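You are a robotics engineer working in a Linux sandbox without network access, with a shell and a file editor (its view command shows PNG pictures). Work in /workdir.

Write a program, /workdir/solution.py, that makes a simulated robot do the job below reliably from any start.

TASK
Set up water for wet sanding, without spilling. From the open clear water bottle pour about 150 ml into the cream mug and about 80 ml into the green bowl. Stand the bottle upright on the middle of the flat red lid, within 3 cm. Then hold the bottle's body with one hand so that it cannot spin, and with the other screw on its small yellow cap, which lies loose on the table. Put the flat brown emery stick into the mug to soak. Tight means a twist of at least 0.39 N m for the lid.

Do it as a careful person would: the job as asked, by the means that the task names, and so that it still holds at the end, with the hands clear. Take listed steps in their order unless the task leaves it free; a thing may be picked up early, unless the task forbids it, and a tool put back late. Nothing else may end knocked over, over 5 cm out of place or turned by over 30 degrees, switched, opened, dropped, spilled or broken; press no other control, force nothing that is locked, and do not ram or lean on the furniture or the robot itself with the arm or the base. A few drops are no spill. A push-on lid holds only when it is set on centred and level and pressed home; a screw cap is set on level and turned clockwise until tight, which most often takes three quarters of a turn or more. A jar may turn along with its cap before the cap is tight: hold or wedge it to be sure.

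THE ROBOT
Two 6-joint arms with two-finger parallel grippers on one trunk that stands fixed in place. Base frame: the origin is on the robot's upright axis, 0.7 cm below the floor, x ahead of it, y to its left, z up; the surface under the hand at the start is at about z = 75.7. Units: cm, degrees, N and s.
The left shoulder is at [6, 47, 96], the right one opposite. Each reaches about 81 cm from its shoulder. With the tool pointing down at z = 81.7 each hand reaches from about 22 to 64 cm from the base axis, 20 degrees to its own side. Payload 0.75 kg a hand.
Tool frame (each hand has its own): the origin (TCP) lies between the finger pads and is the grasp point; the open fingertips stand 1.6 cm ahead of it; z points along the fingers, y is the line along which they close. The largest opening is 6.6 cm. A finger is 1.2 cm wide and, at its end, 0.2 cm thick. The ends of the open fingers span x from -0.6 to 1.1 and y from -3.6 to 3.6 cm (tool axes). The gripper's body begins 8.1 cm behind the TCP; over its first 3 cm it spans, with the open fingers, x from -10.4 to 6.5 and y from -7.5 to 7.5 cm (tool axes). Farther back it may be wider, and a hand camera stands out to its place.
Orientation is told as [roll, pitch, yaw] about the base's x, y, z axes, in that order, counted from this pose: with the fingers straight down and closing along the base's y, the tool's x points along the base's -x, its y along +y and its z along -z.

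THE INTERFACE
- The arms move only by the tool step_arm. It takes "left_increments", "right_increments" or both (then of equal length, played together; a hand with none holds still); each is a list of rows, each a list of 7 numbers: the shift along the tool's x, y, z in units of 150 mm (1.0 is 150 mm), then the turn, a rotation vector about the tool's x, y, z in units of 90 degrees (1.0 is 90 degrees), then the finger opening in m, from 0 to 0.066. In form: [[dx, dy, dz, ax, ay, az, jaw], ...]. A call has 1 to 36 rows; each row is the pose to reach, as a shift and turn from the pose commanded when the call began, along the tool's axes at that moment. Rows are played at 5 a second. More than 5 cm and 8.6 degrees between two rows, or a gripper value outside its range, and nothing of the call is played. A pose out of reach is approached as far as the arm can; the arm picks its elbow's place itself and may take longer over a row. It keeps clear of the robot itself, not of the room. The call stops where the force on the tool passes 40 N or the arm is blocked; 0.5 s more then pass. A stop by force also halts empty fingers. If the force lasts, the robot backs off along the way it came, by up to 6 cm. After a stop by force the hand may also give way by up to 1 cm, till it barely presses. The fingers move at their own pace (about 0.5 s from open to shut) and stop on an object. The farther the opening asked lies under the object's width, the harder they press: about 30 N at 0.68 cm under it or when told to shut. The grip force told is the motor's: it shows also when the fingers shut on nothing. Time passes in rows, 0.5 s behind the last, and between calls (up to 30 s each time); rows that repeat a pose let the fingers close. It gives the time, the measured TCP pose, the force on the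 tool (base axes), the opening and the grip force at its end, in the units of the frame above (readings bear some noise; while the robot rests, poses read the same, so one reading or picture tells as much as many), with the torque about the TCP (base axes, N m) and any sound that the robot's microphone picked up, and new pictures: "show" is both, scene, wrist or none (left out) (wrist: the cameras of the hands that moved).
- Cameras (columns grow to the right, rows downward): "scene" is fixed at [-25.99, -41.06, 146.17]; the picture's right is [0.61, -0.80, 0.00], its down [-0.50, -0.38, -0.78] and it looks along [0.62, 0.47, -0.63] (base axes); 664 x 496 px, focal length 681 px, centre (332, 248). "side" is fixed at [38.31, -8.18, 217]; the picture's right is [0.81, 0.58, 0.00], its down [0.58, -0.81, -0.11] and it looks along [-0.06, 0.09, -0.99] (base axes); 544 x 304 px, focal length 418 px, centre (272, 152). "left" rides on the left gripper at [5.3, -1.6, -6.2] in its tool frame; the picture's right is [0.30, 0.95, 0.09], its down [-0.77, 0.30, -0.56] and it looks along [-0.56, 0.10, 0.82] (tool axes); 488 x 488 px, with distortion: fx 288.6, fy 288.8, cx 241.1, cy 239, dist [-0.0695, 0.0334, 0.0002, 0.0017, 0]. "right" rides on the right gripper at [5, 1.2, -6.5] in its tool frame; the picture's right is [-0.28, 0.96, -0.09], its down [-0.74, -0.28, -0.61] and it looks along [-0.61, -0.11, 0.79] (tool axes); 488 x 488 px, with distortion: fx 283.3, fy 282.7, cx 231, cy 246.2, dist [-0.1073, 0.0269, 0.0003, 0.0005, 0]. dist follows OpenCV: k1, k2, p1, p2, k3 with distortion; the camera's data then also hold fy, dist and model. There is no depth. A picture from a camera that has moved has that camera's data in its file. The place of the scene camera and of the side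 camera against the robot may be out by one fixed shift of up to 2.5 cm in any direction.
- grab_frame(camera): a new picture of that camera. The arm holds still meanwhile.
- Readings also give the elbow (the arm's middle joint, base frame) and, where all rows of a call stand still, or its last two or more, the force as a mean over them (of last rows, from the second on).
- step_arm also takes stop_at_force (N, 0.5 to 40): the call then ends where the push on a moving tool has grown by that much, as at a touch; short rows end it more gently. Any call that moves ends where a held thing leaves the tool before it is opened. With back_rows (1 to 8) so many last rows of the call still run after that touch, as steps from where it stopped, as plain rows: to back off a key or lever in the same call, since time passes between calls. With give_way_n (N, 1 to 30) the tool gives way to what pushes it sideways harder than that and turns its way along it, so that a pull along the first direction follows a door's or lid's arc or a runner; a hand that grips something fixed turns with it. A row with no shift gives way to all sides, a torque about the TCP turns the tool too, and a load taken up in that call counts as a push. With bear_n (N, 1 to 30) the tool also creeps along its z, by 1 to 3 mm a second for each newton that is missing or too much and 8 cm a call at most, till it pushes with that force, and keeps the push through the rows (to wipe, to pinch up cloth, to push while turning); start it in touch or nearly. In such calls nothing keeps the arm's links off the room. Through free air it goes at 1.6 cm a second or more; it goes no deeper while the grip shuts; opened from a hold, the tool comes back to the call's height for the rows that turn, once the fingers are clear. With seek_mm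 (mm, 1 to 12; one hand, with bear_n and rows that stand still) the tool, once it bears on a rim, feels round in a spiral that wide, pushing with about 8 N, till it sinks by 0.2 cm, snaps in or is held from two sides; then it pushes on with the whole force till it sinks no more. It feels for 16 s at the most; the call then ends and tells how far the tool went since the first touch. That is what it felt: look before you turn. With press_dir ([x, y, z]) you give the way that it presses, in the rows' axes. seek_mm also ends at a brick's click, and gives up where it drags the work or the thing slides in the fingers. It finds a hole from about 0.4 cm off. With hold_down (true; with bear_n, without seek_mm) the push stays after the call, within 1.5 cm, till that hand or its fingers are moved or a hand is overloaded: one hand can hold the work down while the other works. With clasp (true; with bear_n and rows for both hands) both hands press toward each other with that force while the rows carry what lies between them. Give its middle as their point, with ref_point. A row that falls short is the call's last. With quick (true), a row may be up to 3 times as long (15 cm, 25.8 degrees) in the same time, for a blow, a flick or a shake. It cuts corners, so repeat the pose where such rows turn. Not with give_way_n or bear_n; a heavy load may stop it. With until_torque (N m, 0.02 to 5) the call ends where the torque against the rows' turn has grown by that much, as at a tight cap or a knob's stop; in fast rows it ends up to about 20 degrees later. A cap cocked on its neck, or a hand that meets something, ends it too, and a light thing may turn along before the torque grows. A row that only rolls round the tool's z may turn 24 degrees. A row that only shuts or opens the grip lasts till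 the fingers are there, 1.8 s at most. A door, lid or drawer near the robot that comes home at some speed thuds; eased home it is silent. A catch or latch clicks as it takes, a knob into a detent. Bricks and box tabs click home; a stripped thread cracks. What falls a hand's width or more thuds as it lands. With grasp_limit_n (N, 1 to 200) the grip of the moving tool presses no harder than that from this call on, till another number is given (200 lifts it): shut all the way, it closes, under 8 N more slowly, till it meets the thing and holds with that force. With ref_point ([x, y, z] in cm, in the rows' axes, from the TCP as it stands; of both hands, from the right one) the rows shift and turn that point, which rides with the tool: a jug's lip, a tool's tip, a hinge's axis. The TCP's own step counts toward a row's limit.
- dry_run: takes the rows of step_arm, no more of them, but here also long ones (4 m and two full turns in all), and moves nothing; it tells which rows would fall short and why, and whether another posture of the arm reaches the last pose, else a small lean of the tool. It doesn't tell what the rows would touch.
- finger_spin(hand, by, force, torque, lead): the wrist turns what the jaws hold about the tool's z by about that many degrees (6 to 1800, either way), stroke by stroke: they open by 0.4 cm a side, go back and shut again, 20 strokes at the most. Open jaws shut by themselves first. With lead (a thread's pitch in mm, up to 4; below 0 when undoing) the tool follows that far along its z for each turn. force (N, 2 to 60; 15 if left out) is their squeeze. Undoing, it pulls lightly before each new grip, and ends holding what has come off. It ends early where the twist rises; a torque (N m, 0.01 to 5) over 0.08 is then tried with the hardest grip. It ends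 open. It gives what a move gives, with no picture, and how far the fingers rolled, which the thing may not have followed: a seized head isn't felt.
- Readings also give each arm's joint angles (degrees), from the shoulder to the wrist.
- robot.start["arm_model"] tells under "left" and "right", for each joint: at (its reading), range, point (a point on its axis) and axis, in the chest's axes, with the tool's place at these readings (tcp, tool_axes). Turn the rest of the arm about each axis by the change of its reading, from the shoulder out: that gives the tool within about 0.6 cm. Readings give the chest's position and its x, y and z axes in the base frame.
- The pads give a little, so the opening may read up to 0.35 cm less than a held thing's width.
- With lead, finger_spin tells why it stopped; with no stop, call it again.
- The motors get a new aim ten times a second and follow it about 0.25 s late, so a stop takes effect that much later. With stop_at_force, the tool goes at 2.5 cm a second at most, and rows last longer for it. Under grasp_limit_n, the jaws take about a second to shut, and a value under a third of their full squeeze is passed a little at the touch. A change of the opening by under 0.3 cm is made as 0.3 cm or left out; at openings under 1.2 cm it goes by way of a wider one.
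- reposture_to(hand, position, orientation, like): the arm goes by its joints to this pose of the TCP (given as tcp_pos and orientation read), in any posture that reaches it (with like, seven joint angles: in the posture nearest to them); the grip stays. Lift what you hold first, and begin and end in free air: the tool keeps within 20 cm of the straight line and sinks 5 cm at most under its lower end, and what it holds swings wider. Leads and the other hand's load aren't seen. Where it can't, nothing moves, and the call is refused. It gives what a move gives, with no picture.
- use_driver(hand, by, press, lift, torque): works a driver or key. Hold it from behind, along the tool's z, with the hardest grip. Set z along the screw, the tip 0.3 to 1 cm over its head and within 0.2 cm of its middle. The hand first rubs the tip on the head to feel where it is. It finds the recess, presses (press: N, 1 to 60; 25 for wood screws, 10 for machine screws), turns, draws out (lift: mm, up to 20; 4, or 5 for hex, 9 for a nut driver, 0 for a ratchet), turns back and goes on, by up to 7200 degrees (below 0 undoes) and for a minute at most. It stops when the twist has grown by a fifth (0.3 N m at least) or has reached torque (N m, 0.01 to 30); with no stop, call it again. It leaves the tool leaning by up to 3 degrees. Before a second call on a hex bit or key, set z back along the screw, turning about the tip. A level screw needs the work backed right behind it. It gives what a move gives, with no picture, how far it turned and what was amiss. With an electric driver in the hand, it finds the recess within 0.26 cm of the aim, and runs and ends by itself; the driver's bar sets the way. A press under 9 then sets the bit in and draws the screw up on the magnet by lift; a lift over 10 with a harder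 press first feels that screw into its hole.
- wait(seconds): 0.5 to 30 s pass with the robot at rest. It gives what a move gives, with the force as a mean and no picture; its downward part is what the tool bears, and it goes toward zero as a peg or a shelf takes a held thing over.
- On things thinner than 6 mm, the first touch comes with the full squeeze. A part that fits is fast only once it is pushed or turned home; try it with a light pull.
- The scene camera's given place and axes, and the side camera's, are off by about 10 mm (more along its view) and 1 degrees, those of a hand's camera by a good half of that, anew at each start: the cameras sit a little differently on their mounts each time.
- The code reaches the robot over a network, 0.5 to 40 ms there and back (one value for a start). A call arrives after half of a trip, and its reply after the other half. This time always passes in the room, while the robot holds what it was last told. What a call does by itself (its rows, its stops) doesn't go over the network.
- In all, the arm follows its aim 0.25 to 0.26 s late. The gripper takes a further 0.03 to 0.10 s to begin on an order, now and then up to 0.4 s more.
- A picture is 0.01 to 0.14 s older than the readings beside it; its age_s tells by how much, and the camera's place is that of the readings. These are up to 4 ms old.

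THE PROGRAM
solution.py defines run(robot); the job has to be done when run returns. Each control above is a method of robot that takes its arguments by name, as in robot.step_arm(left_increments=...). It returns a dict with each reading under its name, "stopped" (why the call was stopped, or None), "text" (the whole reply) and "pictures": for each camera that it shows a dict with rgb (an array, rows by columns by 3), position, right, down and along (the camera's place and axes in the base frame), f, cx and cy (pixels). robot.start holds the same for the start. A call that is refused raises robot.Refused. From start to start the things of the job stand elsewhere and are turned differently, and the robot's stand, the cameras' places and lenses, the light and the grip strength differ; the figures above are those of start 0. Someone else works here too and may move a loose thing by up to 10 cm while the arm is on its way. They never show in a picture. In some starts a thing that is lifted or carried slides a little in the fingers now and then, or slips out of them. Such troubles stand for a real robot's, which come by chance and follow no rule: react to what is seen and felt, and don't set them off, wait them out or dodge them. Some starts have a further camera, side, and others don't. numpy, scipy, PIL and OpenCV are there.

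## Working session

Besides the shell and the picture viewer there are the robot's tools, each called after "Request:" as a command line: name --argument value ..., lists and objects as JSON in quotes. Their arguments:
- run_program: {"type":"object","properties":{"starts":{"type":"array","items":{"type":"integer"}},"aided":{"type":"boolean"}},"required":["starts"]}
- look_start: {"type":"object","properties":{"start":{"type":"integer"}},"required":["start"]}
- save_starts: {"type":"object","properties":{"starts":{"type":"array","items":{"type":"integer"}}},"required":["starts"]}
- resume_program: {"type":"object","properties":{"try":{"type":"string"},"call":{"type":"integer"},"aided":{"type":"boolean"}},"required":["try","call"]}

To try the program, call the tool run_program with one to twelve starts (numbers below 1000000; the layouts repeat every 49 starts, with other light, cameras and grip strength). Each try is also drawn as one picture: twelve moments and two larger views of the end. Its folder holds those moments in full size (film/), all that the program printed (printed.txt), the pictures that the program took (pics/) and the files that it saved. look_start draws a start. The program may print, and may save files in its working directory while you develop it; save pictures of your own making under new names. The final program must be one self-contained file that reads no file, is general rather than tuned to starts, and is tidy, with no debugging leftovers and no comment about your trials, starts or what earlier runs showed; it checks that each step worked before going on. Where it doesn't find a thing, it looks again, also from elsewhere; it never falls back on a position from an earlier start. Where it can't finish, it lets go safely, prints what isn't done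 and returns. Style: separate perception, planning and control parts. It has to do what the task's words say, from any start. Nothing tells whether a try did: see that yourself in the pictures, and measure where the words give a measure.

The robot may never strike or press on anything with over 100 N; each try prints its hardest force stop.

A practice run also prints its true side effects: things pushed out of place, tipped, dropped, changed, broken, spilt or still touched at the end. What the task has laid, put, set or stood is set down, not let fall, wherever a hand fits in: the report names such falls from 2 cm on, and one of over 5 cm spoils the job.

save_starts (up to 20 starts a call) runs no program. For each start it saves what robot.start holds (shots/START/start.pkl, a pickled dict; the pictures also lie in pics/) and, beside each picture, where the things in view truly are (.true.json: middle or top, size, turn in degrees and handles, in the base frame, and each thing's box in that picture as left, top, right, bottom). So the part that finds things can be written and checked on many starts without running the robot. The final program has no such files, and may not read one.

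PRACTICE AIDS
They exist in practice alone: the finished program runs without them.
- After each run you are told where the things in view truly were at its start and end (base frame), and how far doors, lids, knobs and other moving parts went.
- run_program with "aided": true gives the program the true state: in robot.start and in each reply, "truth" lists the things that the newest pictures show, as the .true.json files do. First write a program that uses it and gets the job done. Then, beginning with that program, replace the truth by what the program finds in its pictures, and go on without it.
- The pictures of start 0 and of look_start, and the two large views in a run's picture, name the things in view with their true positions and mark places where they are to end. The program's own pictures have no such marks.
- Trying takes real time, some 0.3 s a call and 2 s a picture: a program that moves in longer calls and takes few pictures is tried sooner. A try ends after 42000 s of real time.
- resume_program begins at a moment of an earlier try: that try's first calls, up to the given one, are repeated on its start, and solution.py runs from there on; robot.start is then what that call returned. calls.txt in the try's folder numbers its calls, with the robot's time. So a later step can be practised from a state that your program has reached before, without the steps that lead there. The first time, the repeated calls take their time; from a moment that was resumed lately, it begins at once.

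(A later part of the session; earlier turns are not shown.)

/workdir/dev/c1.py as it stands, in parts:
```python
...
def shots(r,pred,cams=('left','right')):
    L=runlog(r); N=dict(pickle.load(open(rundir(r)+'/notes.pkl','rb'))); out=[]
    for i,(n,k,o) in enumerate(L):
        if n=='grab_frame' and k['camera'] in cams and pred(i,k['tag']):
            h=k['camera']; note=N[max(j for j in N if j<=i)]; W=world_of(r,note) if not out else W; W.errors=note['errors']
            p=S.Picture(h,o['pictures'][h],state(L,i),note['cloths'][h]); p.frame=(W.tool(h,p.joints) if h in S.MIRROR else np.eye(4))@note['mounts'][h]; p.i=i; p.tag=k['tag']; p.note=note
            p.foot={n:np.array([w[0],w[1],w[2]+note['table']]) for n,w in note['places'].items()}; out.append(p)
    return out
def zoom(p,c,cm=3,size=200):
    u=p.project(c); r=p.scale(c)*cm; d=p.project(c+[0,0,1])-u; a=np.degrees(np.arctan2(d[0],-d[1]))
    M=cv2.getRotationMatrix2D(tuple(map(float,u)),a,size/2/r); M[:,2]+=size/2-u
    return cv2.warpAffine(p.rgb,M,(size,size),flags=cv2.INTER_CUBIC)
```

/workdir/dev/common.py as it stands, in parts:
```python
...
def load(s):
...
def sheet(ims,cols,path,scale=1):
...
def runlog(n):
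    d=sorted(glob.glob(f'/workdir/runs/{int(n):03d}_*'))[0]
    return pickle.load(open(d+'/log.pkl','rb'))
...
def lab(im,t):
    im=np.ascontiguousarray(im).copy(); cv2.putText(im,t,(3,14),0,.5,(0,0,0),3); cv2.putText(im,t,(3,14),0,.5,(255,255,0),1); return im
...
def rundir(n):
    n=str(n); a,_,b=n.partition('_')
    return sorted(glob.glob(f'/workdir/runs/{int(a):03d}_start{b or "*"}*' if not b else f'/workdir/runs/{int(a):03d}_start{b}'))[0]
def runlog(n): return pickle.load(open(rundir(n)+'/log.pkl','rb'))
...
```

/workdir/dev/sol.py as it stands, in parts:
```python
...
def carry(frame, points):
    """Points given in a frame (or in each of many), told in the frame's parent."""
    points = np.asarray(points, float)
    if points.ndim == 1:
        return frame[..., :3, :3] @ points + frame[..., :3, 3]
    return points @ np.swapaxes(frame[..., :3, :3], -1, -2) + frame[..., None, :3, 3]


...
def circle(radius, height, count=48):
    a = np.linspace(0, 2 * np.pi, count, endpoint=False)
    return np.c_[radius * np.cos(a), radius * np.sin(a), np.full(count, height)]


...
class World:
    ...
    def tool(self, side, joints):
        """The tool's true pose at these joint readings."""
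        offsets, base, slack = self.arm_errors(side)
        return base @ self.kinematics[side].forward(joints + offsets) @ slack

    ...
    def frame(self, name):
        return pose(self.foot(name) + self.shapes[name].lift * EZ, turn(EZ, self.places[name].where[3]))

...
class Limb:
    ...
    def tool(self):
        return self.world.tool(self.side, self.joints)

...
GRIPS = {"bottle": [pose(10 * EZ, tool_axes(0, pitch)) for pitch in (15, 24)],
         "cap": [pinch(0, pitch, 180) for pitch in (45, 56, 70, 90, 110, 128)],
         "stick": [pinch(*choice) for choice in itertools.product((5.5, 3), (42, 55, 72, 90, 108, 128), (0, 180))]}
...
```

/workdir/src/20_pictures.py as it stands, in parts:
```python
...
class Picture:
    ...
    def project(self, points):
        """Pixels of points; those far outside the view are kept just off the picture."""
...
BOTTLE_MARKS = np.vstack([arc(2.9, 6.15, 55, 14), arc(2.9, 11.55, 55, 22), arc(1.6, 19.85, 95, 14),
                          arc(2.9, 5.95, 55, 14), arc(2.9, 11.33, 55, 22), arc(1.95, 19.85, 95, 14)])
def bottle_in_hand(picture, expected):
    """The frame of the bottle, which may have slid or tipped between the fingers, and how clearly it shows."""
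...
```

```bash
cd /workdir/dev; cat harness.py; cat lg.sh; cat c1.py; cat sn.py; sh lg.sh 20_110 300 520 'xxxx' | cut -c1-220 | head -120
```

```text
# ================================================================ DEV HARNESS
import pickle,time,traceback,functools
np.set_printoptions(suppress=True,precision=2,linewidth=200)
class Spy:
    def __init__(s,robot):
        s.r=robot; s.start=robot.start; s.Refused=robot.Refused; s.log=[('start',{},robot.start)]; s.truth={}; s.stack=[]; s.upd(robot.start); s.clock=0; s.notes=[]
    def upd(s,o):
        s.clock=o.get('clock',getattr(s,'__dict__').get('clock',0))
        for t in o.get('truth') or []:
            n=t['name']
            if n=='lid': n='cap' if t['size'][0]<6 else 'lid'
            n={'water bottle':'bottle','emery stick':'stick'}.get(n,n)
            if n=='bowl' and n in s.truth and norm(np.subtract(t['centre'],s.truth[n]['centre']))>11: continue
            s.truth[n]=t
    def __getattr__(s,name):
        def f(**k):
            t=time.time(); o=getattr(s.r,name)(**k); s.log.append((name,dict(k,tag='/'.join(s.stack),real=time.time()-t),o)); s.upd(o)
            if o.get('stopped'): say('STOP',o['stopped'][:200])
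            ex=[l for l in o.get('text','').split('\n') if not l.startswith(('left_','right_','clock','chest','stopped','left joints','right joints','stops so far')) and l.strip()]
            if name!='grab_frame' and ex and not all(l.startswith(('played','all ','waited')) for l in ex): say('TEXT',name,ex)
            return o
        return f
BAD=[]
def say(*a):
    if any(isinstance(x,str) and x=='RAISED' for x in a) and not SPY.stack: BAD.append(f'{len(SPY.log)-1}{a[0]}{a[2][6:60]}')
    print(f'[{len(SPY.log)-1} t={SPY.clock:.0f}]'+' '*len(SPY.stack),*a)
def true_foot(n):
    t=SPY.truth.get(n)
    if not t: return np.full(3,np.nan)
    c=np.array([*t['centre'][:2],t['foot_top_z'][0]])
    return c-1.9*turn(EZ,t['yaw'])@EX if n=='mug' else c
def short(v):
    if isinstance(v,Plan): return f'Plan({v.cost:.1f} {v.side} #{v.index} {v.joints[-1].round() if v.side else ""})'
    if isinstance(v,Limb): return v.side
    if isinstance(v,(str,int,bool,np.bool_)) or v is None: return str(v)
    if isinstance(v,float): return f'{v:.2f}'
    if isinstance(v,tuple): return '('+','.join(map(short,v))+')'
    if isinstance(v,np.ndarray): return str(v[:3,3].round(2 if abs(v[2,3])<5 else 1) if v.shape==(4,4) else v.round(1) if v.size<7 else '#')
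    return '.'
def trace(cls,name,after=None,before=True):
    g=getattr(cls,name,None)
    if g is None: return
    @functools.wraps(g)
    def f(self,*a,**k):
        d=f"{getattr(self,'side','')[:1]} {name}({', '.join(map(short,a))})"
        if before: say(d)
        SPY.stack.append(name+''.join(':'+x for x in a if isinstance(x,str))); t=time.process_time()
        try: r=g(self,*a,**k)
        except Exception as e:
            SPY.stack.pop(); say(d,'RAISED',repr(e)[:150]); raise
        SPY.stack.pop(); t=time.process_time()-t
        if after or r is not None: say(d,'->',short(r),after(self,*a) if after else '',f'cpu {t:.1f}' if t>1 else '')
        return r
    setattr(cls,name,f)
def arm_state(a): return f"q={a.joints.round()} F={a.reading('wrist_force')} jaw={a.opening} {a.reading('finger_force')}"
def world_state(j,*a):
    W=j.world; new=list(W.newest.values()); out=[]
    for n in W.places:
        s=''.join(f'{s.picture.source[:2]}{s.cover*10:.0f}' for s in W.places[n].sightings if s.picture in new)
        out.append(f"{n} {(W.foot(n)-true_foot(n) if SPY.truth else W.foot(n)).round(1)} {s}")
    SPY.notes.append((len(SPY.log)-1,dict(errors=W.errors.copy(),table=W.table_height,places={n:m.where.copy() for n,m in W.places.items()},frames={k:p.frame.copy() for k,p in W.newest.items()},cloths=dict(W.cloths),mounts={k:W.mount(k) for k in W.mounts},grips={k:(a.load,a.grip) for k,a in j.arms.items()},tools={k:a.tool for k,a in j.arms.items()},handles=dict(W.handles))))
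    if a and isinstance(a[0],Limb): out.append(f'slack {small_vector(W.arm_errors(a[0].side)[2])}')
    return '; '.join(out)
trace(Arm,'travel',lambda s,g:f'dq={(s.joints-g).round(1)} '+arm_state(s),False)
trace(Arm,'line',lambda s,*T:f'err={s.tool[:3,3]-T[-1][:3,3]} {turn_of(s.tool[:3,:3]@T[-1][:3,:3].T).round(1)} '+arm_state(s),False)
trace(Arm,'set_jaw',lambda s,*T:arm_state(s),False)
for n_ in ('survey','glance','find'): trace(Worker,n_,world_state,n_!='glance')
for n_ in ('reach','let_go','pick_up','set_down','take','bring'): trace(Worker,n_)
for n_ in ('make_room','stand_bottle','set_cap','screw_cap','soak_stick'): trace(Job,n_)
trace(Job,'tip',lambda s,*a:' '.join(READ)+str(READ.clear() or ''),False)
READ=[]; _read=Gauge.read
def gread(s,p):
    r=_read(s,p); READ.append(f"{SPY.truth.get('bottle',{}).get('tilt','')}:{r:.0f}"); return r
Gauge.read=gread
trace(Worker,'recover')
def cap_true(*a):
    T=SPY.truth
    return f"true {np.subtract(T['cap']['centre'],T['bottle']['centre'])-[0,0,10.7]} {T['cap']['tilt']} {T['bottle']['tilt']}" if T else ''
trace(Job,'cap_offset',cap_true,False)
trace(Job,'stroke',lambda s,a,*r:arm_state(a),False)
trace(Worker,'grasp',lambda s,a,n:f'grip {a.grip[:3,3]}',False)
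trace(Job,'pour',lambda s,v:f'POURED {s.poured[v]:.0f}'+str(READ.clear() or ''))
def dump():
    pickle.dump(SPY.log,open('log.pkl','wb')); pickle.dump(SPY.notes,open('notes.pkl','wb'))
def save_world(j,name):
    W=copy.copy(j.world); W.marks=[]; W.fingers=[]; W.slack={}; W.newest={}; W.places={n:Mark(n,m.where) for n,m in W.places.items()}
    pickle.dump({k:v for k,v in vars(W).items() if k not in('kinematics','places')}|{'places':{n:m.where for n,m in W.places.items()}},open(name,'wb'))
JOB=[]; _init=Job.__init__
def jinit(s,r): _init(s,r); JOB.append(s)
Job.__init__=jinit
real_run=globals().get('run')
def main(robot): real_run(robot)
def run(robot):
    global SPY
    SPY=Spy(robot); t=time.time()
    try: main(SPY)
    except Exception: print(traceback.format_exc())
    dump(); print('REAL',round(time.time()-t),'CPU',round(time.process_time()),'SIM',SPY.clock); print(' '*2600,BAD[:5],[round(float(v)) for v in JOB[0].poured.values()])
def resume(robot,name):
    class U(pickle.Unpickler):
        def persistent_load(s,k): return robot if k=='robot' else SHAPES.get(k) or globals()[k]
        def find_class(s,m,n): return globals()[n] if m.startswith('sol') else super().find_class(m,n)
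    j=U(open(f'/workdir/snaps/{name}.pkl','rb')).load(); JOB.append(j); return j
# lg.sh run from to : compact log
awk -v a=$2 -v b=$3 '{n=substr($1,2)+0; if(n>=a&&n<=b)print}' /workdir/runs/0${1%_*}_start${1#*_}/printed.txt | sed -E 's/ t=[0-9]+\] +/]/; s/-> None //; s/ +/ /g; s/\. / /g; s/\.\]/]/g; s/\[ /[/g; s/slack.*//; s/dq=\[[^]]*\]//; s/(lid|bowl|mug|stick|cap) \[[^]]*\] [a-z0-9]*;? ?//g; s/Plan\(([0-9.]+ [a-z]+ #[0-9]+) \[[^]]*\]/(\1/' | grep -vE "${4:-zzz}" | cut -c1-190
from w1 import *
def shots(r,pred,cams=('left','right')):
    L=runlog(r); N=dict(pickle.load(open(rundir(r)+'/notes.pkl','rb'))); out=[]
    for i,(n,k,o) in enumerate(L):
        if n=='grab_frame' and k['camera'] in cams and pred(i,k['tag']):
            h=k['camera']; note=N[max(j for j in N if j<=i)]; W=world_of(r,note) if not out else W; W.errors=note['errors']
            p=S.Picture(h,o['pictures'][h],state(L,i),note['cloths'][h]); p.frame=(W.tool(h,p.joints) if h in S.MIRROR else np.eye(4))@note['mounts'][h]; p.i=i; p.tag=k['tag']; p.note=note
            p.foot={n:np.array([w[0],w[1],w[2]+note['table']]) for n,w in note['places'].items()}; out.append(p)
    return out
def zoom(p,c,cm=3,size=200):
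    u=p.project(c); r=p.scale(c)*cm; d=p.project(c+[0,0,1])-u; a=np.degrees(np.arctan2(d[0],-d[1]))
    M=cv2.getRotationMatrix2D(tuple(map(float,u)),a,size/2/r); M[:,2]+=size/2-u
    return cv2.warpAffine(p.rgb,M,(size,size),flags=cv2.INTER_CUBIC)
"snapshots of a job's state in an earlier run, usable under the present code"
from rp import *
import io,os
def snapshot(r,upto,mod=None):
    mod=mod or 'sol%03d'%int(r.split('_')[0]); path=f'/workdir/snaps/{r}_{upto}.pkl'
    if os.path.exists(path): return path
    j=replay(r,upto,mod); M=importlib.import_module(mod); os.makedirs('/workdir/snaps',exist_ok=True)
    class P(pickle.Pickler):
        def persistent_id(s,o):
            if isinstance(o,Replay): return 'robot'
            if isinstance(o,M.Shape): return next((k for k,v in M.SHAPES.items() if v is o),None) or next(k for k,v in vars(M).items() if v is o)
    W=j.world
    if isinstance(W.fingers,list):
        import sol as S
        P_=[s.picture for s in W.fingers]+[p for p in W.slack if p.source in M.MIRROR and p.jaw>6.5][:14]; W.fingers={}; old=S.Sighting,S.Fingers; M.Fingers.spread=S.Fingers.spread; S.Sighting,S.Fingers=M.Sighting,M.Fingers
        for p in dict.fromkeys(P_):
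            h=p.hidden; p.hidden=0*h; S.World.find_fingers(W,p,p.frame@np.linalg.inv(W.mounts[p.source])); p.hidden=h
        S.Sighting,S.Fingers=old; M.Fingers.spread=np.array([.5,.5,.5,.7,.7,.7])
        d=W.fingers; W.fingers=list(d.values()); W.adjust(6); W.fingers=d; print({k:round(s.fit,2) for k,s in d.items()})
    for p in list(j.world.slack)+list(j.world.newest.values()): p.tints.clear()
    P(open(path,'wb')).dump(j); return path
def restore(r,upto,robot=None):
    import sol as S
    class U(pickle.Unpickler):
        def persistent_load(s,k): return robot if k=='robot' else S.SHAPES.get(k) or getattr(S,k)
        def find_class(s,m,n): return getattr(S,n) if m.startswith('sol') else super().find_class(m,n)
    return U(open(snapshot(r,upto),'rb')).load()
def outline(s,cm=3,size=300,col=(0,255,255)):
    "zoomed picture of a sighting with its fitted outline"
    import sol as S
    p=s.picture; F=s.place; u=p.project(F[:3,3]); r=p.scale(F[:3,3])*cm; d=p.project(F[:3,3]+[0,0,1])-u
    M=cv2.getRotationMatrix2D(tuple(map(float,u)),np.degrees(np.arctan2(d[0],-d[1])),size/2/r); M[:,2]+=size/2-u
    im=cv2.warpAffine(p.rgb,M,(size,size),flags=cv2.INTER_CUBIC); pts,_=s.shape.outline(p,F)
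    for q in p.project(S.carry(F,pts))@M[:,:2].T+M[:,2]: cv2.circle(im,tuple((q*16).round().astype(int).tolist()),14,col,-1,cv2.LINE_AA,4)
    return im
[309]tip(right, ., .) :73 :73 :74 :74 :77 :73 :76 :74 :73 :74 :77 :73 :77 :77 :73 :71 :71 :71 :71 :76 :71 :74 :76 :79 :77 cpu 1.4
[313]pour(bowl) POURED 79 cpu 8.5
[313]stand_bottle()
[313]bring(bottle, ., lid)
[313]take(bottle, .)
[313]take(bottle, .) -> (right,(0.2 right #35)) 
[314]l travel([10 -35 115 126.3 -21.5 32.9])  q=[10 -35 115 126 -22 33] F=[8.6, -4.9, 8.4] jaw=6.6 0.2 
[315]r travel([-47.6 14.3 126.6 -96.3 -76.8 40.8])  q=[-48 14 127 -97 -77 41] F=[7.8, -10.6, -10.4] jaw=5.41 17.9 
[318]glance(right, lid) -> False bottle [64.2 -58.1 76.2] ; 
[318]find(lid)
[325]l travel([76.5 35.5 64.9 125 -17.4 36.1])  q=[77 35 65 126 -17 35] F=[-2.4, 19.8, 1.3] jaw=6.6 0.1 
[328]find(lid) bottle [64.2 -58.1 76.2] ; 
[328]bring(bottle, ., lid) -> (right,(0.2 right #35)) 
[328]set_down(right, (0.2 right #35))
[329]l travel([10 -35 115 125.6 -17.3 35.2])  q=[10 -35 115 125 -17 36] F=[8.5, -7.0, 6.6] jaw=6.6 0.1 
[330]r travel([-37.3 15.7 123.9 -88.8 -70.2 42.2])  q=[-38 16 124 -89 -70 42] F=[-10.3, 6.2, 1.9] jaw=5.41 17.8 
[331]r line([48.2 -56.2 89.5]) err=[-0.01 0.02 0.11] [0.2 -0.1 -0.1] q=[-37 25 125 -85 -70 31] F=[1.3, -1.3, 4.3] jaw=5.41 18.0 
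[332]r line([48.2 -56.2 87.5]) err=[0.26 -0 0.92] [0.8 -0.9 0 ] q=[-37 28 124 -84 -71 29] F=[-10.5, 5.9, 15.0] jaw=5.41 18.1 
[332]let_go(right)
[333]r set_jaw(6.60) q=[-37 28 124 -84 -71 28] F=[-4.7, 1.6, 6.3] jaw=6.6 0.0 
[334]r line([48.3 -56.3 95.4]) err=[0.09 0.01 -0.28] [0.2 0.2 -0.2] q=[-37 16 124 -88 -70 41] F=[0.4, -0.6, -10.0] jaw=6.6 0.1 
[335]r line([43.5 -59.9 95.3]) err=[0.01 0.07 -0.05] [0.3 0.2 0.3] q=[-48 15 126 -96 -77 40] F=[9.9, -6.7, -8.5] jaw=6.6 0.1 
[338]glance(right, bottle) -> True bottle [48.2 -56.7 78.5] ri10sc6si8; 
[338]set_cap()
[338]bring(cap, ., bottle)
[338]take(cap, .)
[338]pick_up(cap, (5.6 right #1))
[338]reach(right, cap, (5.6 right #1), 4.60)
[339]r set_jaw(4.60, 1) q=[-48 15 126 -96 -78 40] F=[8.2, -8.4, -8.4] jaw=4.57 0.0 
[341]r travel([-54.4 16.1 119.9 48 44.5 68.4])  q=[-55 16 120 48 45 68] F=[-7.1, 10.4, 2.2] jaw=4.57 0.1 
[344]glance(right, cap) -> True bottle [48.1 -56.7 78.5] sc7si8; 
[345]r line([39.9 -70.8 80.4]) err=[0.06 -0.14 0.01] [-0.2 -0.5 -0.1] q=[-50 25 118 57 37 62] F=[-8.4, 7.4, 6.1] jaw=4.57 0.1 
[346]glance(right, cap) -> True bottle [48.1 -56.7 78.5] sc7si8; 
[347]r line([39.9 -70.8 80.5]) err=[-0.03 0.04 -0.18] [0.3 0.3 -0 ] q=[-49 25 118 56 38 64] F=[-1.9, 0.1, -8.6] jaw=4.57 0.0 
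[348]r line([41.5 -70.2 78 ]) err=[0.05 -0.04 0.17] [0 0.1 -0 ] q=[-47 29 117 60 35 61] F=[-7.4, 6.6, 8.0] jaw=4.57 0.0 
[348]reach(right, cap, (5.6 right #1), 4.60) -> True 
[349]r set_jaw(0, 5) q=[-47 29 117 61 34 60] F=[-4.6, 3.6, 5.5] jaw=3.06 12.5 
[349]grasp(right, cap) grip [0.41 0 2.02] 
[350]r line([41.8 -70.4 85.2]) err=[-0.05 0.15 -0.26] [-0 0.3 0.1] q=[-46 19 116 49 40 74] F=[-0.1, -1.2, -11.0] jaw=3.06 12.3 
[350]take(cap, .) -> (right,(0.3 right #22)) 
[351]r travel([-34.5 -3.9 107.7 40.1 61.9 86.9])  q=[-35 -4 108 40 62 87] F=[3.0, -2.7, -6.9] jaw=3.06 13.0 
[354]glance(right, bottle) -> True bottle [48.1 -56.7 78.4] ri5sc7si8; 
[354]bring(cap, ., bottle) -> (right,(0.3 right #22)) cpu 1.0
[355]r line([47.6 -56.8 103 ]) err=[-0.08 0.03 0.17] [-0.1 -0.5 -0.2] q=[-27 1 102 35 63 98] F=[-12.4, 5.8, -5.3] jaw=3.06 11.9 
[356]r line([47.7 -56.9 102.7]) err=[0.01 0.01 -0.02] [-0.1 0.1 0 ] q=[-27 3 100 33 65 100] F=[-12.6, 5.5, -5.2] jaw=3.06 12.7 
[357]r line([47.7 -56.9 102 ]) err=[0.03 -0.09 0.03] [0 0.1 0.3] q=[-27 4 100 34 64 99] F=[1.9, -0.8, 6.8] jaw=3.06 12.5 
[358]r line([47.7 -56.9 100.5]) err=[0.41 0.07 0.54] [0.2 -1 -0.4] q=[-27 4 102 35 61 98] F=[6.1, -5.6, 12.2] jaw=3.08 12.9 
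[358]let_go(right, (0.3 right #22))
[359]r set_jaw(4.60) q=[-27 4 102 35 61 98] F=[-2.8, 1.8, -3.1] jaw=4.57 0.1 
[360]r line([48 -56.8 103 ]) err=[0.09 -0.02 -0.27] [0.3 0.3 -0.1] q=[-27 2 101 36 62 98] F=[3.3, 0.4, -8.5] jaw=4.57 0.1 
[361]r line([44.7 -59.3 103.9]) err=[0.04 0.06 0.01] [-0.4 -0.1 -0.1] q=[-34 -4 109 41 60 86] F=[11.8, -8.6, 2.0] jaw=4.57 0.1 
[362]screw_cap()
[362]take(bottle, .)
[362]pick_up(bottle, (0.6 right #0))
[362]reach(right, bottle, (0.6 right #0), 6.60)
[363]r set_jaw(6.60, 1) q=[-34 -4 109 42 60 86] F=[10.7, -3.6, -0.5] jaw=6.56 0.1 
[364]r travel([17 2.4 144.8 67.9 -61.5 -32.7])  q=[17 2 144 68 -61 -33] F=[1.2, -1.5, 6.8] jaw=6.56 0.0 
[367]glance(right, bottle) -> True bottle [48.2 -56.7 78.4] ri7sc8si10; 
[368]r line([48.2 -56.7 95.4]) err=[0.02 0.21 0.04] [0.2 -0.1 0.4] q=[6 8 137 59 -54 -32] F=[-11.2, 1.4, 4.2] jaw=6.56 0.0 
[369]glance(right, bottle) -> True bottle [48.2 -56.7 78.3] ri9; 
[370]r line([48.2 -56.7 95.3]) err=[-0.11 -0 -0.13] [0.1 0.2 -0.2] q=[6 8 137 59 -55 -32] F=[2.5, -1.0, 5.0] jaw=6.56 0.1 
[371]r line([48.2 -56.7 88.3]) err=[0.14 0.02 0.18] [0.1 -0.1 0.1] q=[6 22 137 51 -63 -18] F=[-8.9, -0.7, 7.9] jaw=6.56 0.0 
[372]r line([48.2 -56.7 88.3]) err=[0.08 -0 -0.01] [-0.1 -0 0.1] q=[6 22 137 51 -63 -18] F=[3.3, -0.3, 7.6] jaw=6.56 0.0 
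[372]reach(right, bottle, (0.6 right #0), 6.60) -> True 
[373]r set_jaw(0, 5) q=[6 22 137 51 -64 -17] F=[-0.5, -0.7, 5.6] jaw=5.56 17.3 
[373]grasp(right, bottle) grip [0.01 0 10 ] 
[374]r line([48.2 -56.7 95.3]) err=[-0.13 0.19 -0.09] [0.1 0.1 0.2] q=[7 8 137 59 -55 -32] F=[-0.8, 1.8, -13.6] jaw=5.54 17.1 
[374]take(bottle, .) -> (right,(0.3 right #112)) 
[376]r travel([74 40.1 80.5 69 -36.6 -58.3])  q=[74 40 80 70 -36 -59] F=[-4.3, -14.0, 2.7] jaw=5.54 17.2 
[376]reach(left, bottle, (4.0 left #7), 4.60)
[377]l set_jaw(4.60, 1) q=[10 -35 116 126 -17 35] F=[7.0, -3.2, 4.8] jaw=4.61 0.1 
[378]l travel([44.8 8.7 71.2 -0.5 91.7 114.1])  q=[45 8 72 -0 92 114] F=[-10.8, 12.2, -10.9] jaw=4.61 0.1 
[381]glance(left, bottle) -> True bottle [35.3 13 85.2] le10sc9; 
[382]l line([35.3 13.1 109.7]) err=[-0.08 0.06 0.1 ] [0.1 -0.2 0.2] q=[50 19 58 -2 102 119] F=[-12.4, 16.2, -11.6] jaw=4.61 0.0 
[383]glance(left, bottle) -> True bottle [35.4 13.2 85.2] le7; 
[384]l line([35.3 13.2 109.7]) err=[-0.13 -0.09 0.04] [-0.2 -0.3 0.2] q=[50 18 58 -2 102 119] F=[12.5, -15.5, 8.4] jaw=4.61 0.1 
[385]l line([35.4 13.2 107.7]) err=[0.04 -0.17 0.06] [-0.2 -0.1 -0.2] q=[49 20 60 -1 101 119] F=[-0.6, -0.3, 4.9] jaw=4.61 0.0 
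[385]reach(left, bottle, (4.0 left #7), 4.60) -> True 
[386]l set_jaw(0, 4) q=[49 20 60 -1 101 118] F=[-13.5, 14.7, -4.1] jaw=3.06 16.0 
[388]l set_jaw(4.00, 2) q=[49 20 60 -1 101 59] F=[-3.3, 4.5, -3.9] jaw=4.06 0.1 
[389]stroke(left, [35.4 13 107.8], 60, 15, 0.15) -> (59.50,False) q=[49 20 61 -1 101 117] F=[-7.5, 7.5, -5.8] jaw=4.06 0.1 
[390]l line([35.4 13 107.7]) err=[0.03 0.09 -0.06] [0.1 0.1 0.1] q=[49 20 61 -1 100 119] F=[4.0, -3.8, -4.5] jaw=4.06 0.2 
[391]l set_jaw(0, 4) q=[49 20 61 -1 100 119] F=[1.6, -0.9, -0.9] jaw=3.09 12.9 
[393]l set_jaw(4.00, 2) q=[49 20 60 -1 100 59] F=[7.7, -9.4, 0.7] jaw=4.0 0.1 
[394]stroke(left, [35.4 13 107.7], 60, 15, 0.15) -> (59.40,False) q=[49 20 60 -1 101 118] F=[-1.8, 4.2, -8.5] jaw=4.0 0.0 
[395]l line([35.4 13 107.7]) err=[0.05 0.06 -0.02] [0.1 0.1 -0.3] q=[49 20 60 -1 100 118] F=[11.3, -14.7, 6.9] jaw=4.0 0.2 
[396]l set_jaw(0, 4) q=[49 20 61 -1 100 118] F=[13.9, -16.5, 8.9] jaw=3.08 13.3 
[398]l set_jaw(4.00, 2) q=[49 20 61 -1 101 59] F=[10.9, -11.4, 4.4] jaw=3.98 0.1 
[399]stroke(left, [35.4 13 107.7], 60, 15, 0.15) -> (59.40,False) q=[49 20 61 -1 101 117] F=[8.3, -7.8, 0.2] jaw=3.98 0.0 
[400]l set_jaw(0, 4) q=[49 20 61 -1 101 118] F=[-1.4, 2.7, -3.4] jaw=3.06 12.5 
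[402]l set_jaw(4.00, 2) q=[49 20 61 -1 101 58] F=[-4.5, 3.8, -5.0] jaw=4.06 0.1 
[403]stroke(left, [35.4 13 107.6], 60, 15, 0.15) -> (59.60,False) q=[49 20 61 -1 101 117] F=[-1.8, 3.1, -8.5] jaw=4.06 0.0 
[404]l set_jaw(0, 4) q=[49 20 61 -1 101 118] F=[6.2, -7.9, 1.4] jaw=3.09 12.4 
[405]STOP stopped in row 4 (left hand): the torque grew by the amount asked; the commanded pose is now the measured one
[406]l set_jaw(4.00, 2) q=[49 20 61 -1 101 103] F=[-3.7, 5.1, -3.8] jaw=4.0 0.0 
[407]stroke(left, [35.4 13 107.5], 60, 15, 0.15) -> (14.90,True) q=[49 20 61 -1 101 118] F=[5.4, -8.3, 5.5] jaw=4.0 0.2 
[408]l set_jaw(0, 4) q=[49 20 61 -1 101 119] F=[-1.8, 1.9, 0.1] jaw=3.03 33.1 
[410]l set_jaw(4.00, 2) q=[50 20 61 -1 101 101] F=[-7.3, 8.8, -7.1] jaw=4.01 0.1 
[411]stroke(left, [35.4 13 107.5], 18, 45, 0.55) -> (16.00,False) q=[50 20 61 -1 101 116] F=[0.6, -1.8, 1.6] jaw=4.01 0.0 
[412]l line([35.4 13 107.5]) err=[-0.2 0.05 0.83] [-0.7 -0.7 1.4] q=[50 19 61 -1 100 120] F=[12.3, -15.8, 7.6] jaw=4.01 0.0 
[413]l line([35.4 13 107.5]) err=[-0.1 -0.06 0.23] [-0.4 -0.3 0.1] q=[50 19 61 -1 100 119] F=[-1.8, 1.5, 2.8] jaw=4.01 0.1 
[414]l line([35.4 13 107.5]) err=[-0.04 0.05 0.15] [-0.2 -0.1 -0 ] q=[49 19 61 -1 100 119] F=[-8.8, 9.0, -5.5] jaw=4.01 0.0 
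[415]l set_jaw(0, 4) q=[49 19 61 -1 100 118] F=[-13.9, 12.6, -4.0] jaw=3.06 32.8 
[417]l set_jaw(4.00, 2) q=[49 20 60 -1 100 101] F=[2.0, -2.9, 5.8] jaw=4.06 0.1 
[418]stroke(left, [35.4 13 107.5], 18, 45, 0.55) -> (16.30,False) q=[49 20 60 -2 100 116] F=[-6.3, 6.8, -1.4] jaw=4.06 0.1 
[419]l set_jaw(0, 4) q=[49 20 60 -2 100 116] F=[-0.8, 1.2, 2.8] jaw=3.04 33.1 
[420]STOP stopped in row 8 (left hand): the torque grew by the amount asked; the commanded pose is now the measured one
[421]l set_jaw(4.00, 2) q=[49 20 60 -1 101 106] F=[-3.6, 4.9, -3.5] jaw=4.05 0.0 
[422]stroke(left, [35.4 13 107.5], 18, 45, 0.48) -> (10.40,True) q=[49 20 60 -1 100 117] F=[7.8, -9.9, 8.1] jaw=4.05 0.0 
[422]let_go(left, (4.0 left #7))
[423]l set_jaw(5.55) q=[49 20 60 -1 100 117] F=[-4.0, 4.0, -3.5] jaw=5.54 0.0 
[424]l line([35.5 13.1 109.5]) err=[-0.23 0.18 1.09] [-0.9 -0.8 0.5] q=[49 18 57 -1 102 117] F=[5.2, -8.2, 0.4] jaw=5.54 0.1 
[425]l line([36.8 16.9 110.6]) err=[-0.12 -0.12 0.01] [0 -0.2 0.4] q=[44 10 70 -0 92 112] F=[13.0, -14.1, 9.9] jaw=5.54 0.1 
[426]l travel([10 -35 115 -0.4 40 112.3])  q=[10 -35 115 0 39 112] F=[9.4, -3.8, 8.5] jaw=5.54 0.0 
[426]stand_bottle()
[426]bring(bottle, ., lid)
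[426]take(bottle, .)
[426]take(bottle, .) -> (right,(0.2 right #25)) 
[428]r travel([23.6 16.5 122.9 96.5 -79 -42.9])  q=[24 16 124 97 -79 -42] F=[12.1, 6.6, -10.2] jaw=5.17 18.5 
[431]glance(right, lid) -> False bottle [48.2 -56.6 78.5] ; 
```

```bash
cd /workdir/dev; sh lg.sh 20_110 426 470 'xxxx' | cut -c1-220; sh lg.sh 20_110 60 313 'line|travel|set_jaw|take|reach|glance' | cut -c1-400; grep "tip(" ../runs/020_start110/printed.txt | cut -c1-900; cat common.py | head -40
```

```text
[426]l travel([10 -35 115 -0.4 40 112.3])  q=[10 -35 115 0 39 112] F=[9.4, -3.8, 8.5] jaw=5.54 0.0 
[426]stand_bottle()
[426]bring(bottle, ., lid)
[426]take(bottle, .)
[426]take(bottle, .) -> (right,(0.2 right #25)) 
[428]r travel([23.6 16.5 122.9 96.5 -79 -42.9])  q=[24 16 124 97 -79 -42] F=[12.1, 6.6, -10.2] jaw=5.17 18.5 
[431]glance(right, lid) -> False bottle [48.2 -56.6 78.5] ; 
[431]find(lid)
[438]l travel([59.1 36.8 60.4 31.4 18.8 157.7])  q=[59 37 60 30 19 158] F=[-11.5, 18.2, -0.8] jaw=5.54 0.1 
[442]l travel([71.6 25.9 70.8 2.1 18 120.7])  q=[71 26 71 3 18 120] F=[8.1, -21.7, 1.1] jaw=5.54 0.1 
[445]find(lid) bottle [48.2 -56.6 78.5] ; 
[445]bring(bottle, ., lid) -> (right,(0.2 right #25)) cpu 1.1
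[445]set_down(right, (0.2 right #25))
[446]l travel([10 -35 115 3.4 18.1 119.6])  q=[10 -35 116 5 18 118] F=[8.8, -3.5, 7.7] jaw=5.54 0.1 
[447]r travel([13.6 17.5 121.1 89.4 -72.5 -44.1])  q=[14 18 121 90 -73 -44] F=[-12.2, -0.7, 2.2] jaw=5.17 18.6 
[448]r line([48.2 -56.7 89.3]) err=[-0.02 -0.09 0.06] [-0.1 -0 0.2] q=[13 26 122 87 -70 -33] F=[1.9, 2.0, 3.8] jaw=5.17 17.8 
[449]r line([48.2 -56.7 87.3]) err=[0.37 -0.14 1.36] [-1.5 -0.3 0.4] q=[13 28 121 85 -71 -32] F=[-12.7, -2.6, 19.4] jaw=5.19 19.3 
[449]let_go(right)
[450]r set_jaw(6.60) q=[13 28 121 85 -71 -32] F=[-3.4, -2.4, 2.7] jaw=6.56 0.1 
[451]r line([48.6 -56.6 96 ]) err=[0.02 0.05 -0.27] [-0.1 0.2 -0.1] q=[13 17 120 90 -71 -45] F=[4.8, -0.6, -9.7] jaw=6.56 0.0 
[452]r line([45.9 -51.2 95.8]) err=[-0.06 -0.06 -0 ] [-0.1 0.5 -0.2] q=[23 15 122 97 -78 -44] F=[12.1, 4.1, -8.1] jaw=6.56 0.0 
[455]glance(right, bottle) -> True bottle [49.2 -55.8 78.4] ri7sc8; 
[455]soak_stick()
[455]bring(stick, ., mug)
[455]take(stick, .)
[455]pick_up(stick, (5.8 right #4))
[455]reach(right, stick, (5.8 right #4), 3.60)
[456]r set_jaw(3.60, 1) q=[23 15 122 97 -78 -44] F=[9.5, 4.1, -6.8] jaw=3.57 0.0 
[457]r travel([-55.4 36.5 75.8 17.1 72.6 -114.5])  q=[-55 36 75 17 73 -114] F=[-10.5, 16.5, 0.1] jaw=3.57 0.1 
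[460]glance(right, stick) -> True bottle [49.2 -55.8 78.4] sc8si10; 
[461]r line([39.5 -82.4 81 ]) err=[0.02 -0.19 0.16] [-0.3 -0.5 -0.1] q=[-53 40 80 19 64 -116] F=[1.2, -2.1, 6.3] jaw=3.57 0.0 
[462]glance(right, stick) -> True bottle [49.2 -55.8 78.4] sc8si10; 
[463]r line([39.7 -82.3 80.9]) err=[0.07 0.3 -0.07] [0.4 0.2 0.1] q=[-53 41 80 19 64 -115] F=[-5.2, 6.5, 2.5] jaw=3.57 0.0 
[464]r line([39.7 -82.3 80.9]) err=[0.19 -0.14 0.02] [-0 -0.1 0 ] q=[-53 41 80 19 64 -115] F=[-9.1, 13.8, 3.0] jaw=3.57 0.0 
[465]r line([39.7 -82.3 80.9]) err=[-0.12 0.08 -0.22] [0 0.1 0 ] q=[-53 41 81 19 63 -116] F=[13.8, -16.2, -5.9] jaw=3.57 0.1 
[466]r line([39.7 -82.3 80.9]) err=[-0.1 0.06 -0.03] [0.2 0.2 0.1] q=[-53 41 80 19 64 -115] F=[3.8, -3.7, -9.0] jaw=3.57 0.0 
[467]r line([40.3 -81.6 78 ]) err=[-0 -0.22 0.25] [-0.1 -0.2 -0.2] q=[-52 43 81 20 60 -116] F=[1.2, -2.1, 4.4] jaw=3.57 0.1 
[468]r line([40.3 -81.6 78 ]) err=[-0.03 -0.2 0.11] [-0.2 -0.2 -0.1] q=[-52 44 81 20 60 -116] F=[-3.5, 2.7, 7.9] jaw=3.55 0.1 
[469]r line([40.3 -81.6 78 ]) err=[-0.03 -0.2 0.11] [-0.2 -0.2 -0.1] q=[-52 44 81 20 60 -116] F=[2.1, -4.8, 7.9] jaw=3.55 0.1 
[470]r line([40.3 -81.6 78 ]) err=[-0.01 -0.23 0.2 ] [-0.3 -0.3 -0.1] q=[-52 43 81 20 60 -116] F=[3.0, -8.1, 8.9] jaw=3.55 0.1 
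[470]reach(right, stick, (5.8 right #4), 3.60) -> True 
[65]find(mug) bottle [64.2 -58 76.2] ; 
[65]bring(bottle, ., mug) -> (right,(11.2 right #201)) cpu 1.3
[143]tip(right, ., .) :0 :0 :0 :0 :0 :0 :0 :0 :0 :0 :0 :0 :0 :0 :0 :0 :0 :0 :0 :0 :0 :0 :0 :0 :0 :0 :0 :0 :0 :0 :0 :0 :0 :0 :0 :161 cpu 3.2
[147]pour(mug) POURED 163 cpu 7.2
[147]pour(bowl)
[147]bring(bottle, ., bowl)
[152]find(bowl)
[164]find(bowl) bottle [64.2 -58.1 76.2] ; 
[164]bring(bottle, ., bowl) -> (right,(11.8 right #148)) 
[259]tip(right, ., .) :0 :0 :0 :0 :0 :0 :0 :0 :0 :0 :0 :0 :0 :0 :0 :0 :0 :0 :0 :0 :0 :0 :0 :0 :0 :0 :0 :0 :0 :0 :0 :0 :0 :0 :0 :0 :0 :0 :43 :42 :49 :53 :59 :67 :74 cpu 3.2
[309]tip(right, ., .) :73 :73 :74 :74 :77 :73 :76 :74 :73 :74 :77 :73 :77 :77 :73 :71 :71 :71 :71 :76 :71 :74 :76 :79 :77 cpu 1.4
[313]pour(bowl) POURED 79 cpu 8.5
[313]stand_bottle()
[313]bring(bottle, ., lid)
[143 t=172]   tip(right, ., .) -> None :0 :0 :0 :0 :0 :0 :0 :0 :0 :0 :0 :0 :0 :0 :0 :0 :0 :0 :0 :0 :0 :0 :0 :0 :0 :0 :0 :0 :0 :0 :0 :0 :0 :0 :0 :161 cpu 3.2
[259 t=242]   tip(right, ., .) -> None :0 :0 :0 :0 :0 :0 :0 :0 :0 :0 :0 :0 :0 :0 :0 :0 :0 :0 :0 :0 :0 :0 :0 :0 :0 :0 :0 :0 :0 :0 :0 :0 :0 :0 :0 :0 :0 :0 :43 :42 :49 :53 :59 :67 :74 cpu 3.2
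[309 t=272]   tip(right, ., .) -> None :73 :73 :74 :74 :77 :73 :76 :74 :73 :74 :77 :73 :77 :77 :73 :71 :71 :71 :71 :76 :71 :74 :76 :79 :77 cpu 1.4
import pickle, json, glob, numpy as np, cv2
def load(s):
    st=pickle.load(open(f'/workdir/shots/{s}/start.pkl','rb'))
    tr={}
    other={}
    for f in glob.glob(f'/workdir/shots/{s}/pics/*.true.json'):
        for t in json.load(open(f))['things']:
            n=t['name']
            if n=='lid': n='cap' if t['size'][0]<6 else 'lid'
            n={'water bottle':'bottle','emery stick':'stick'}.get(n,n)
            if n=='bowl' and n in tr and tr[n]['centre'][0]<t['centre'][0]-3: continue
            if n in('cap','lid','bottle','stick','mug','bowl'): tr[n]=t
            else: other[(n,tuple(t['centre']))]=t
    return st,tr,list(other.values())
def sheet(ims,cols,path,scale=1):
    h=max(i.shape[0] for i in ims); w=max(i.shape[1] for i in ims)
    rows=(len(ims)+cols-1)//cols
    S=np.zeros((rows*h,cols*w,3),np.uint8)
    for k,i in enumerate(ims):
        if i.ndim==2: i=np.dstack([i]*3)
        S[k//cols*h:k//cols*h+i.shape[0],k%cols*w:k%cols*w+i.shape[1]]=i
    if scale!=1: S=cv2.resize(S,None,fx=scale,fy=scale,interpolation=cv2.INTER_AREA if scale<1 else cv2.INTER_CUBIC)
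    cv2.imwrite(path,S[:,:,::-1])
def runlog(n):
    d=sorted(glob.glob(f'/workdir/runs/{int(n):03d}_*'))[0]
    return pickle.load(open(d+'/log.pkl','rb'))
def pics(L,cams=None,tags=None):
    out=[]
    for i,(n,k,o) in enumerate(L):
        for c,p in (o.get('pictures') or {}).items():
            if (cams is None or c in cams) and (tags is None or k.get('tag') in tags or i in tags): out.append((i,k.get('tag'),c,p))
    return out
def lab(im,t):
    im=np.ascontiguousarray(im).copy(); cv2.putText(im,t,(3,14),0,.5,(0,0,0),3); cv2.putText(im,t,(3,14),0,.5,(255,255,0),1); return im
def truth(o):
    T={}
    for t in o.get('truth') or []:
        n=t['name']
        if n=='lid': n='cap' if t['size'][0]<6 else 'lid'
        T[{'water bottle':'bottle','emery stick':'stick'}.get(n,n)]=t
```

```bash
cd /workdir/dev; cat w1.py | head -40; python3 - <<'EOF'
from c1 import *
P=shots('20_110',lambda i,t: i in range(365,456),('right','scene','side'))
print([(p.i,p.source) for p in P])
ims=[]
for p in P:
    if p.source=='right' and p.i in (369,429,453): ims.append(lab(p.rgb,f'{p.i} {p.source}'))
    if p.source=='scene' and p.i in (380,430,454): ims.append(lab(p.rgb[:488,100:588] if p.i<400 else p.rgb[:488,176:],f'{p.i} {p.source}'))
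sheet(ims,3,'/tmp/a.png')
N=dict(pickle.load(open(rundir('20_110')+'/notes.pkl','rb')))
for i in (369,381,431,445,455):
    g=N[i]['grips']['right']
    print(i,g[0],None if g[1] is None else (g[1][:3,3].round(2),g[1][:3,2].round(3),g[1][:3,1].round(3)))
EOF
```

```text
from common import *
import sol as S, pickle
def pours(run):
    L=runlog(run); N=dict(pickle.load(open(rundir(run)+'/notes.pkl','rb')))
    out={}
    for v in ('mug','bowl'):
        idx=[i for i,(n,k,o) in enumerate(L) if n=='grab_frame' and k['tag']=='pour:'+v]
        if not idx: continue
        side=L[idx[0]][1]['camera']
        allidx=[i for i,(n,k,o) in enumerate(L) if n=='grab_frame' and k['tag'] in ('pour:'+v,f'pour:{v}/glance:{v}') and k['camera']==side]
        note=N[max(i for i in N if i<idx[0])]
        P=[]
        for i in allidx:
            p=S.Picture(side,L[i][2]['pictures'][side],state(L,i),note['cloths'][side]); p.frame=note['frames'][side]; p.i=i; p.clock=state(L,i)['clock']; p.state=state(L,i); P.append(p)
        w=note['places'][v]
        out[v]=(P,np.array([w[0],w[1],note['table']+w[2]]),note)
    return out
def crop(p,foot,v,size=240):
    c=foot+[0,0,{'mug':7,'bowl':3}[v]]; u=p.project(c); r=p.scale(c)*{'mug':6,'bowl':7.5}[v]
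    M=np.array([[size/2/r,0,size/2-u[0]*size/2/r],[0,size/2/r,size/2-u[1]*size/2/r]])
    return cv2.warpAffine(p.rgb,M,(size,size),flags=cv2.INTER_CUBIC),M
if __name__=='__main__':
  for v in ('mug','bowl'):
    ims=[]
    for r in ('17_52','17_62','17_68','17_77'):
        P,foot,note=pours(r)[v]
        d=P[0].frame[:3,3]-foot-[0,0,{'mug':9.5,'bowl':4.2}[v]]; print(r,v,len(P),np.linalg.norm(d),np.degrees(np.arcsin(d[2]/np.linalg.norm(d))))
        for k in (1,-10,-7,-5,-3,-1): ims.append(lab(crop(P[k],foot,v)[0],f'{r} {k}'))
    sheet(ims,6,f'/tmp/w_{v}.png')
def world_of(run,note):
    st=runlog(run)[0][2]
    W=S.World({h:S.Kinematics(h,st) for h in S.MIRROR}); W.errors=note['errors']; W.table[0,0]=note['table']
    for n,w in note['places'].items(): W.put(n,*w)
    W.handles=note['handles']; return W
def noted(r,pred):
    L=runlog(r); N=dict(pickle.load(open(rundir(r)+'/notes.pkl','rb'))); out=[]
    for j,note in N.items():
        for h,F in note['frames'].items():
            I=[i for i in range(max(j-3,1),j+1) if L[i][0]=='grab_frame' and L[i][1]['camera']==h]
            if I and note['cloths'] and pred(L[I[-1]][1]['tag'],h):
[(365, 'right'), (366, 'scene'), (367, 'side'), (369, 'right'), (380, 'scene'), (381, 'side'), (429, 'right'), (430, 'scene'), (431, 'side'), (432, 'scene'), (433, 'side'), (434, 'scene'), (435, 'side'), (436, 'scene'), (437, 'side'), (440, 'scene'), (441, 'side'), (444, 'scene'), (445, 'side'), (453, 'right'), (454, 'scene'), (455, 'side')]
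369 None None
381 None None
431 bottle (array([ 0.1 , -0.01,  9.64]), array([ 0.95,  0.01, -0.3 ]), array([0.  , 1.  , 0.03]))
445 bottle (array([ 0.1 , -0.01,  9.64]), array([ 0.95,  0.01, -0.3 ]), array([0.  , 1.  , 0.03]))
455 None None
```

View /tmp/a.png

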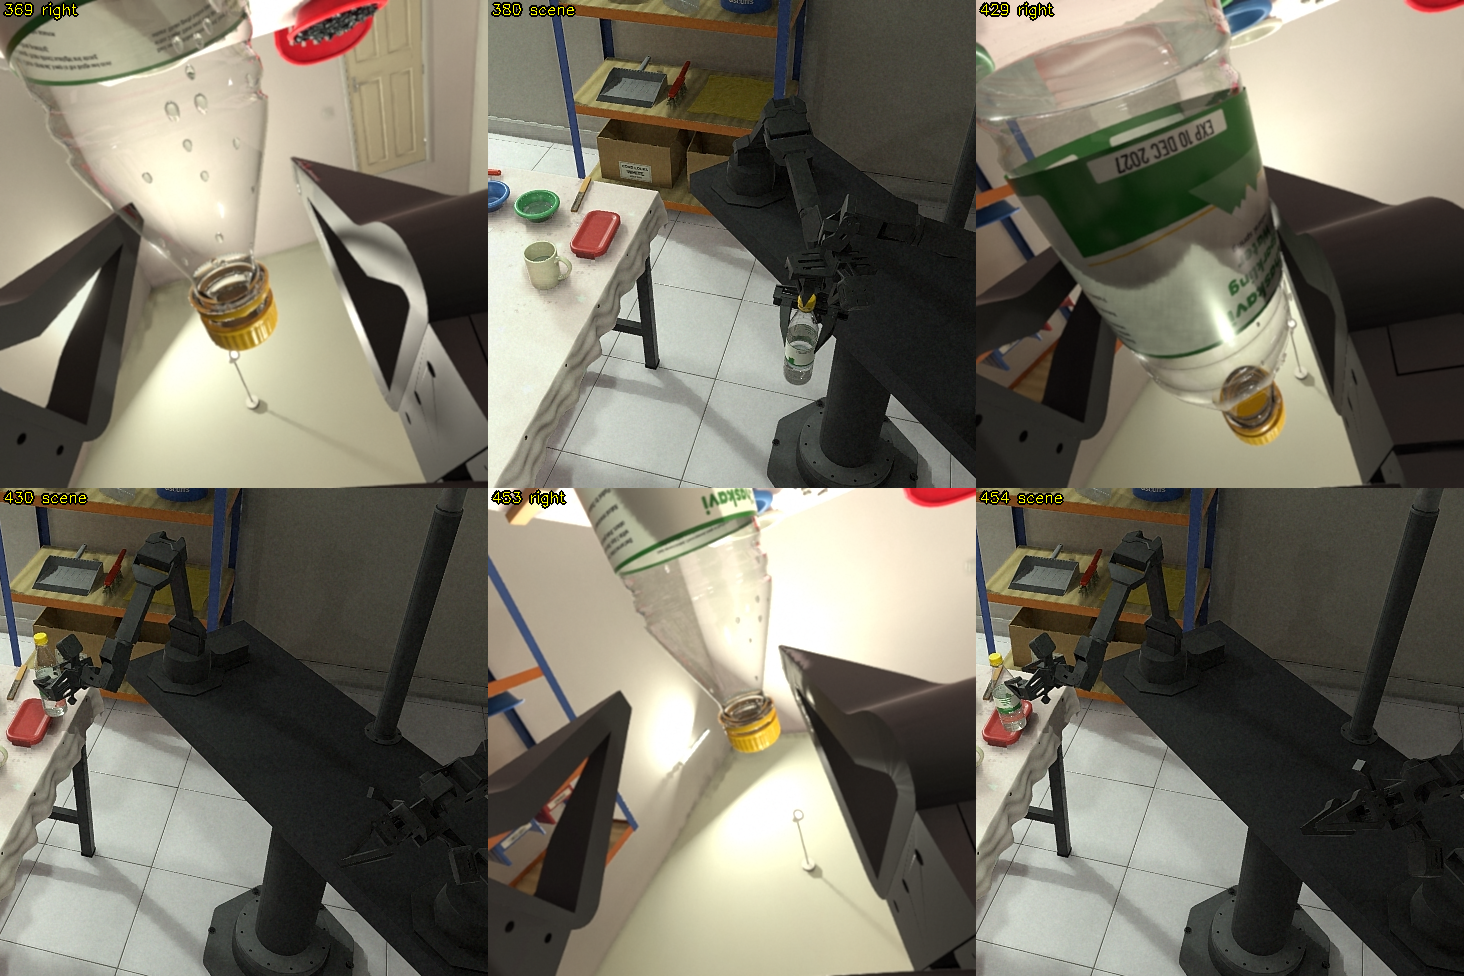

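```bash
cd /workdir/dev; python3 - <<'EOF'
from c1 import *
from numpy.linalg import inv
P=shots('20_110',lambda i,t: i in (316,429,453),('right',))
N=dict(pickle.load(open(rundir('20_110')+'/notes.pkl','rb')))
ims=[]
for p,n in zip(P[:2],(318,431)):
    note=N[n]; tool=p.frame@inv(p.note['mounts']['right']); F=tool@inv(note['grips']['right'][1])
    im=p.rgb.copy()
    for q in p.project(S.carry(F,S.BOTTLE_MARKS[:50])): cv2.circle(im,tuple(q.astype(int).tolist()),2,(255,0,0),-1)
    for q in p.project(S.carry(F,S.circle(2.9,0))): cv2.circle(im,tuple(q.astype(int).tolist()),2,(0,0,255),-1)
    print(S.bottle_in_hand(p,tool@inv(S.GRIPS['bottle'][0]))[1], p.jaw)
    ims.append(im)
L=runlog('20_110')
for i in (337,455):
    for c,p in L[i][2]['pictures'].items(): print(i,c)
im=L[455][2]['pictures']['side']['rgb']; print(im.shape)
Q=shots('20_110',lambda i,t: i in (338,455,337,454),('side','scene'))
ims.append(np.vstack([np.hstack([zoom(p,np.array([48.3,-57,82]),14,244) for p in Q[k:k+2]]) for k in (0,2)]))
sheet(ims,3,'/tmp/a.png')
EOF
cat /tmp/mq0.txt; ls ../runs/020_start110 ../runs/020_start110/film
```

```text
0.7055247344785333 5.41
0.4246240259500027 5.17
337 scene
455 side
(304, 544, 3)
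../runs/020_start110:
calls.txt
film
film.png
log.pkl
notes.pkl
pics
printed.txt
solution.py

../runs/020_start110/film:
00_0s.png
01_77s.png
02_112s.png
03_186s.png
04_245s.png
05_286s.png
06_360s.png
07_412s.png
08_477s.png
09_543s.png
10_543s.png
11_580s.png
```

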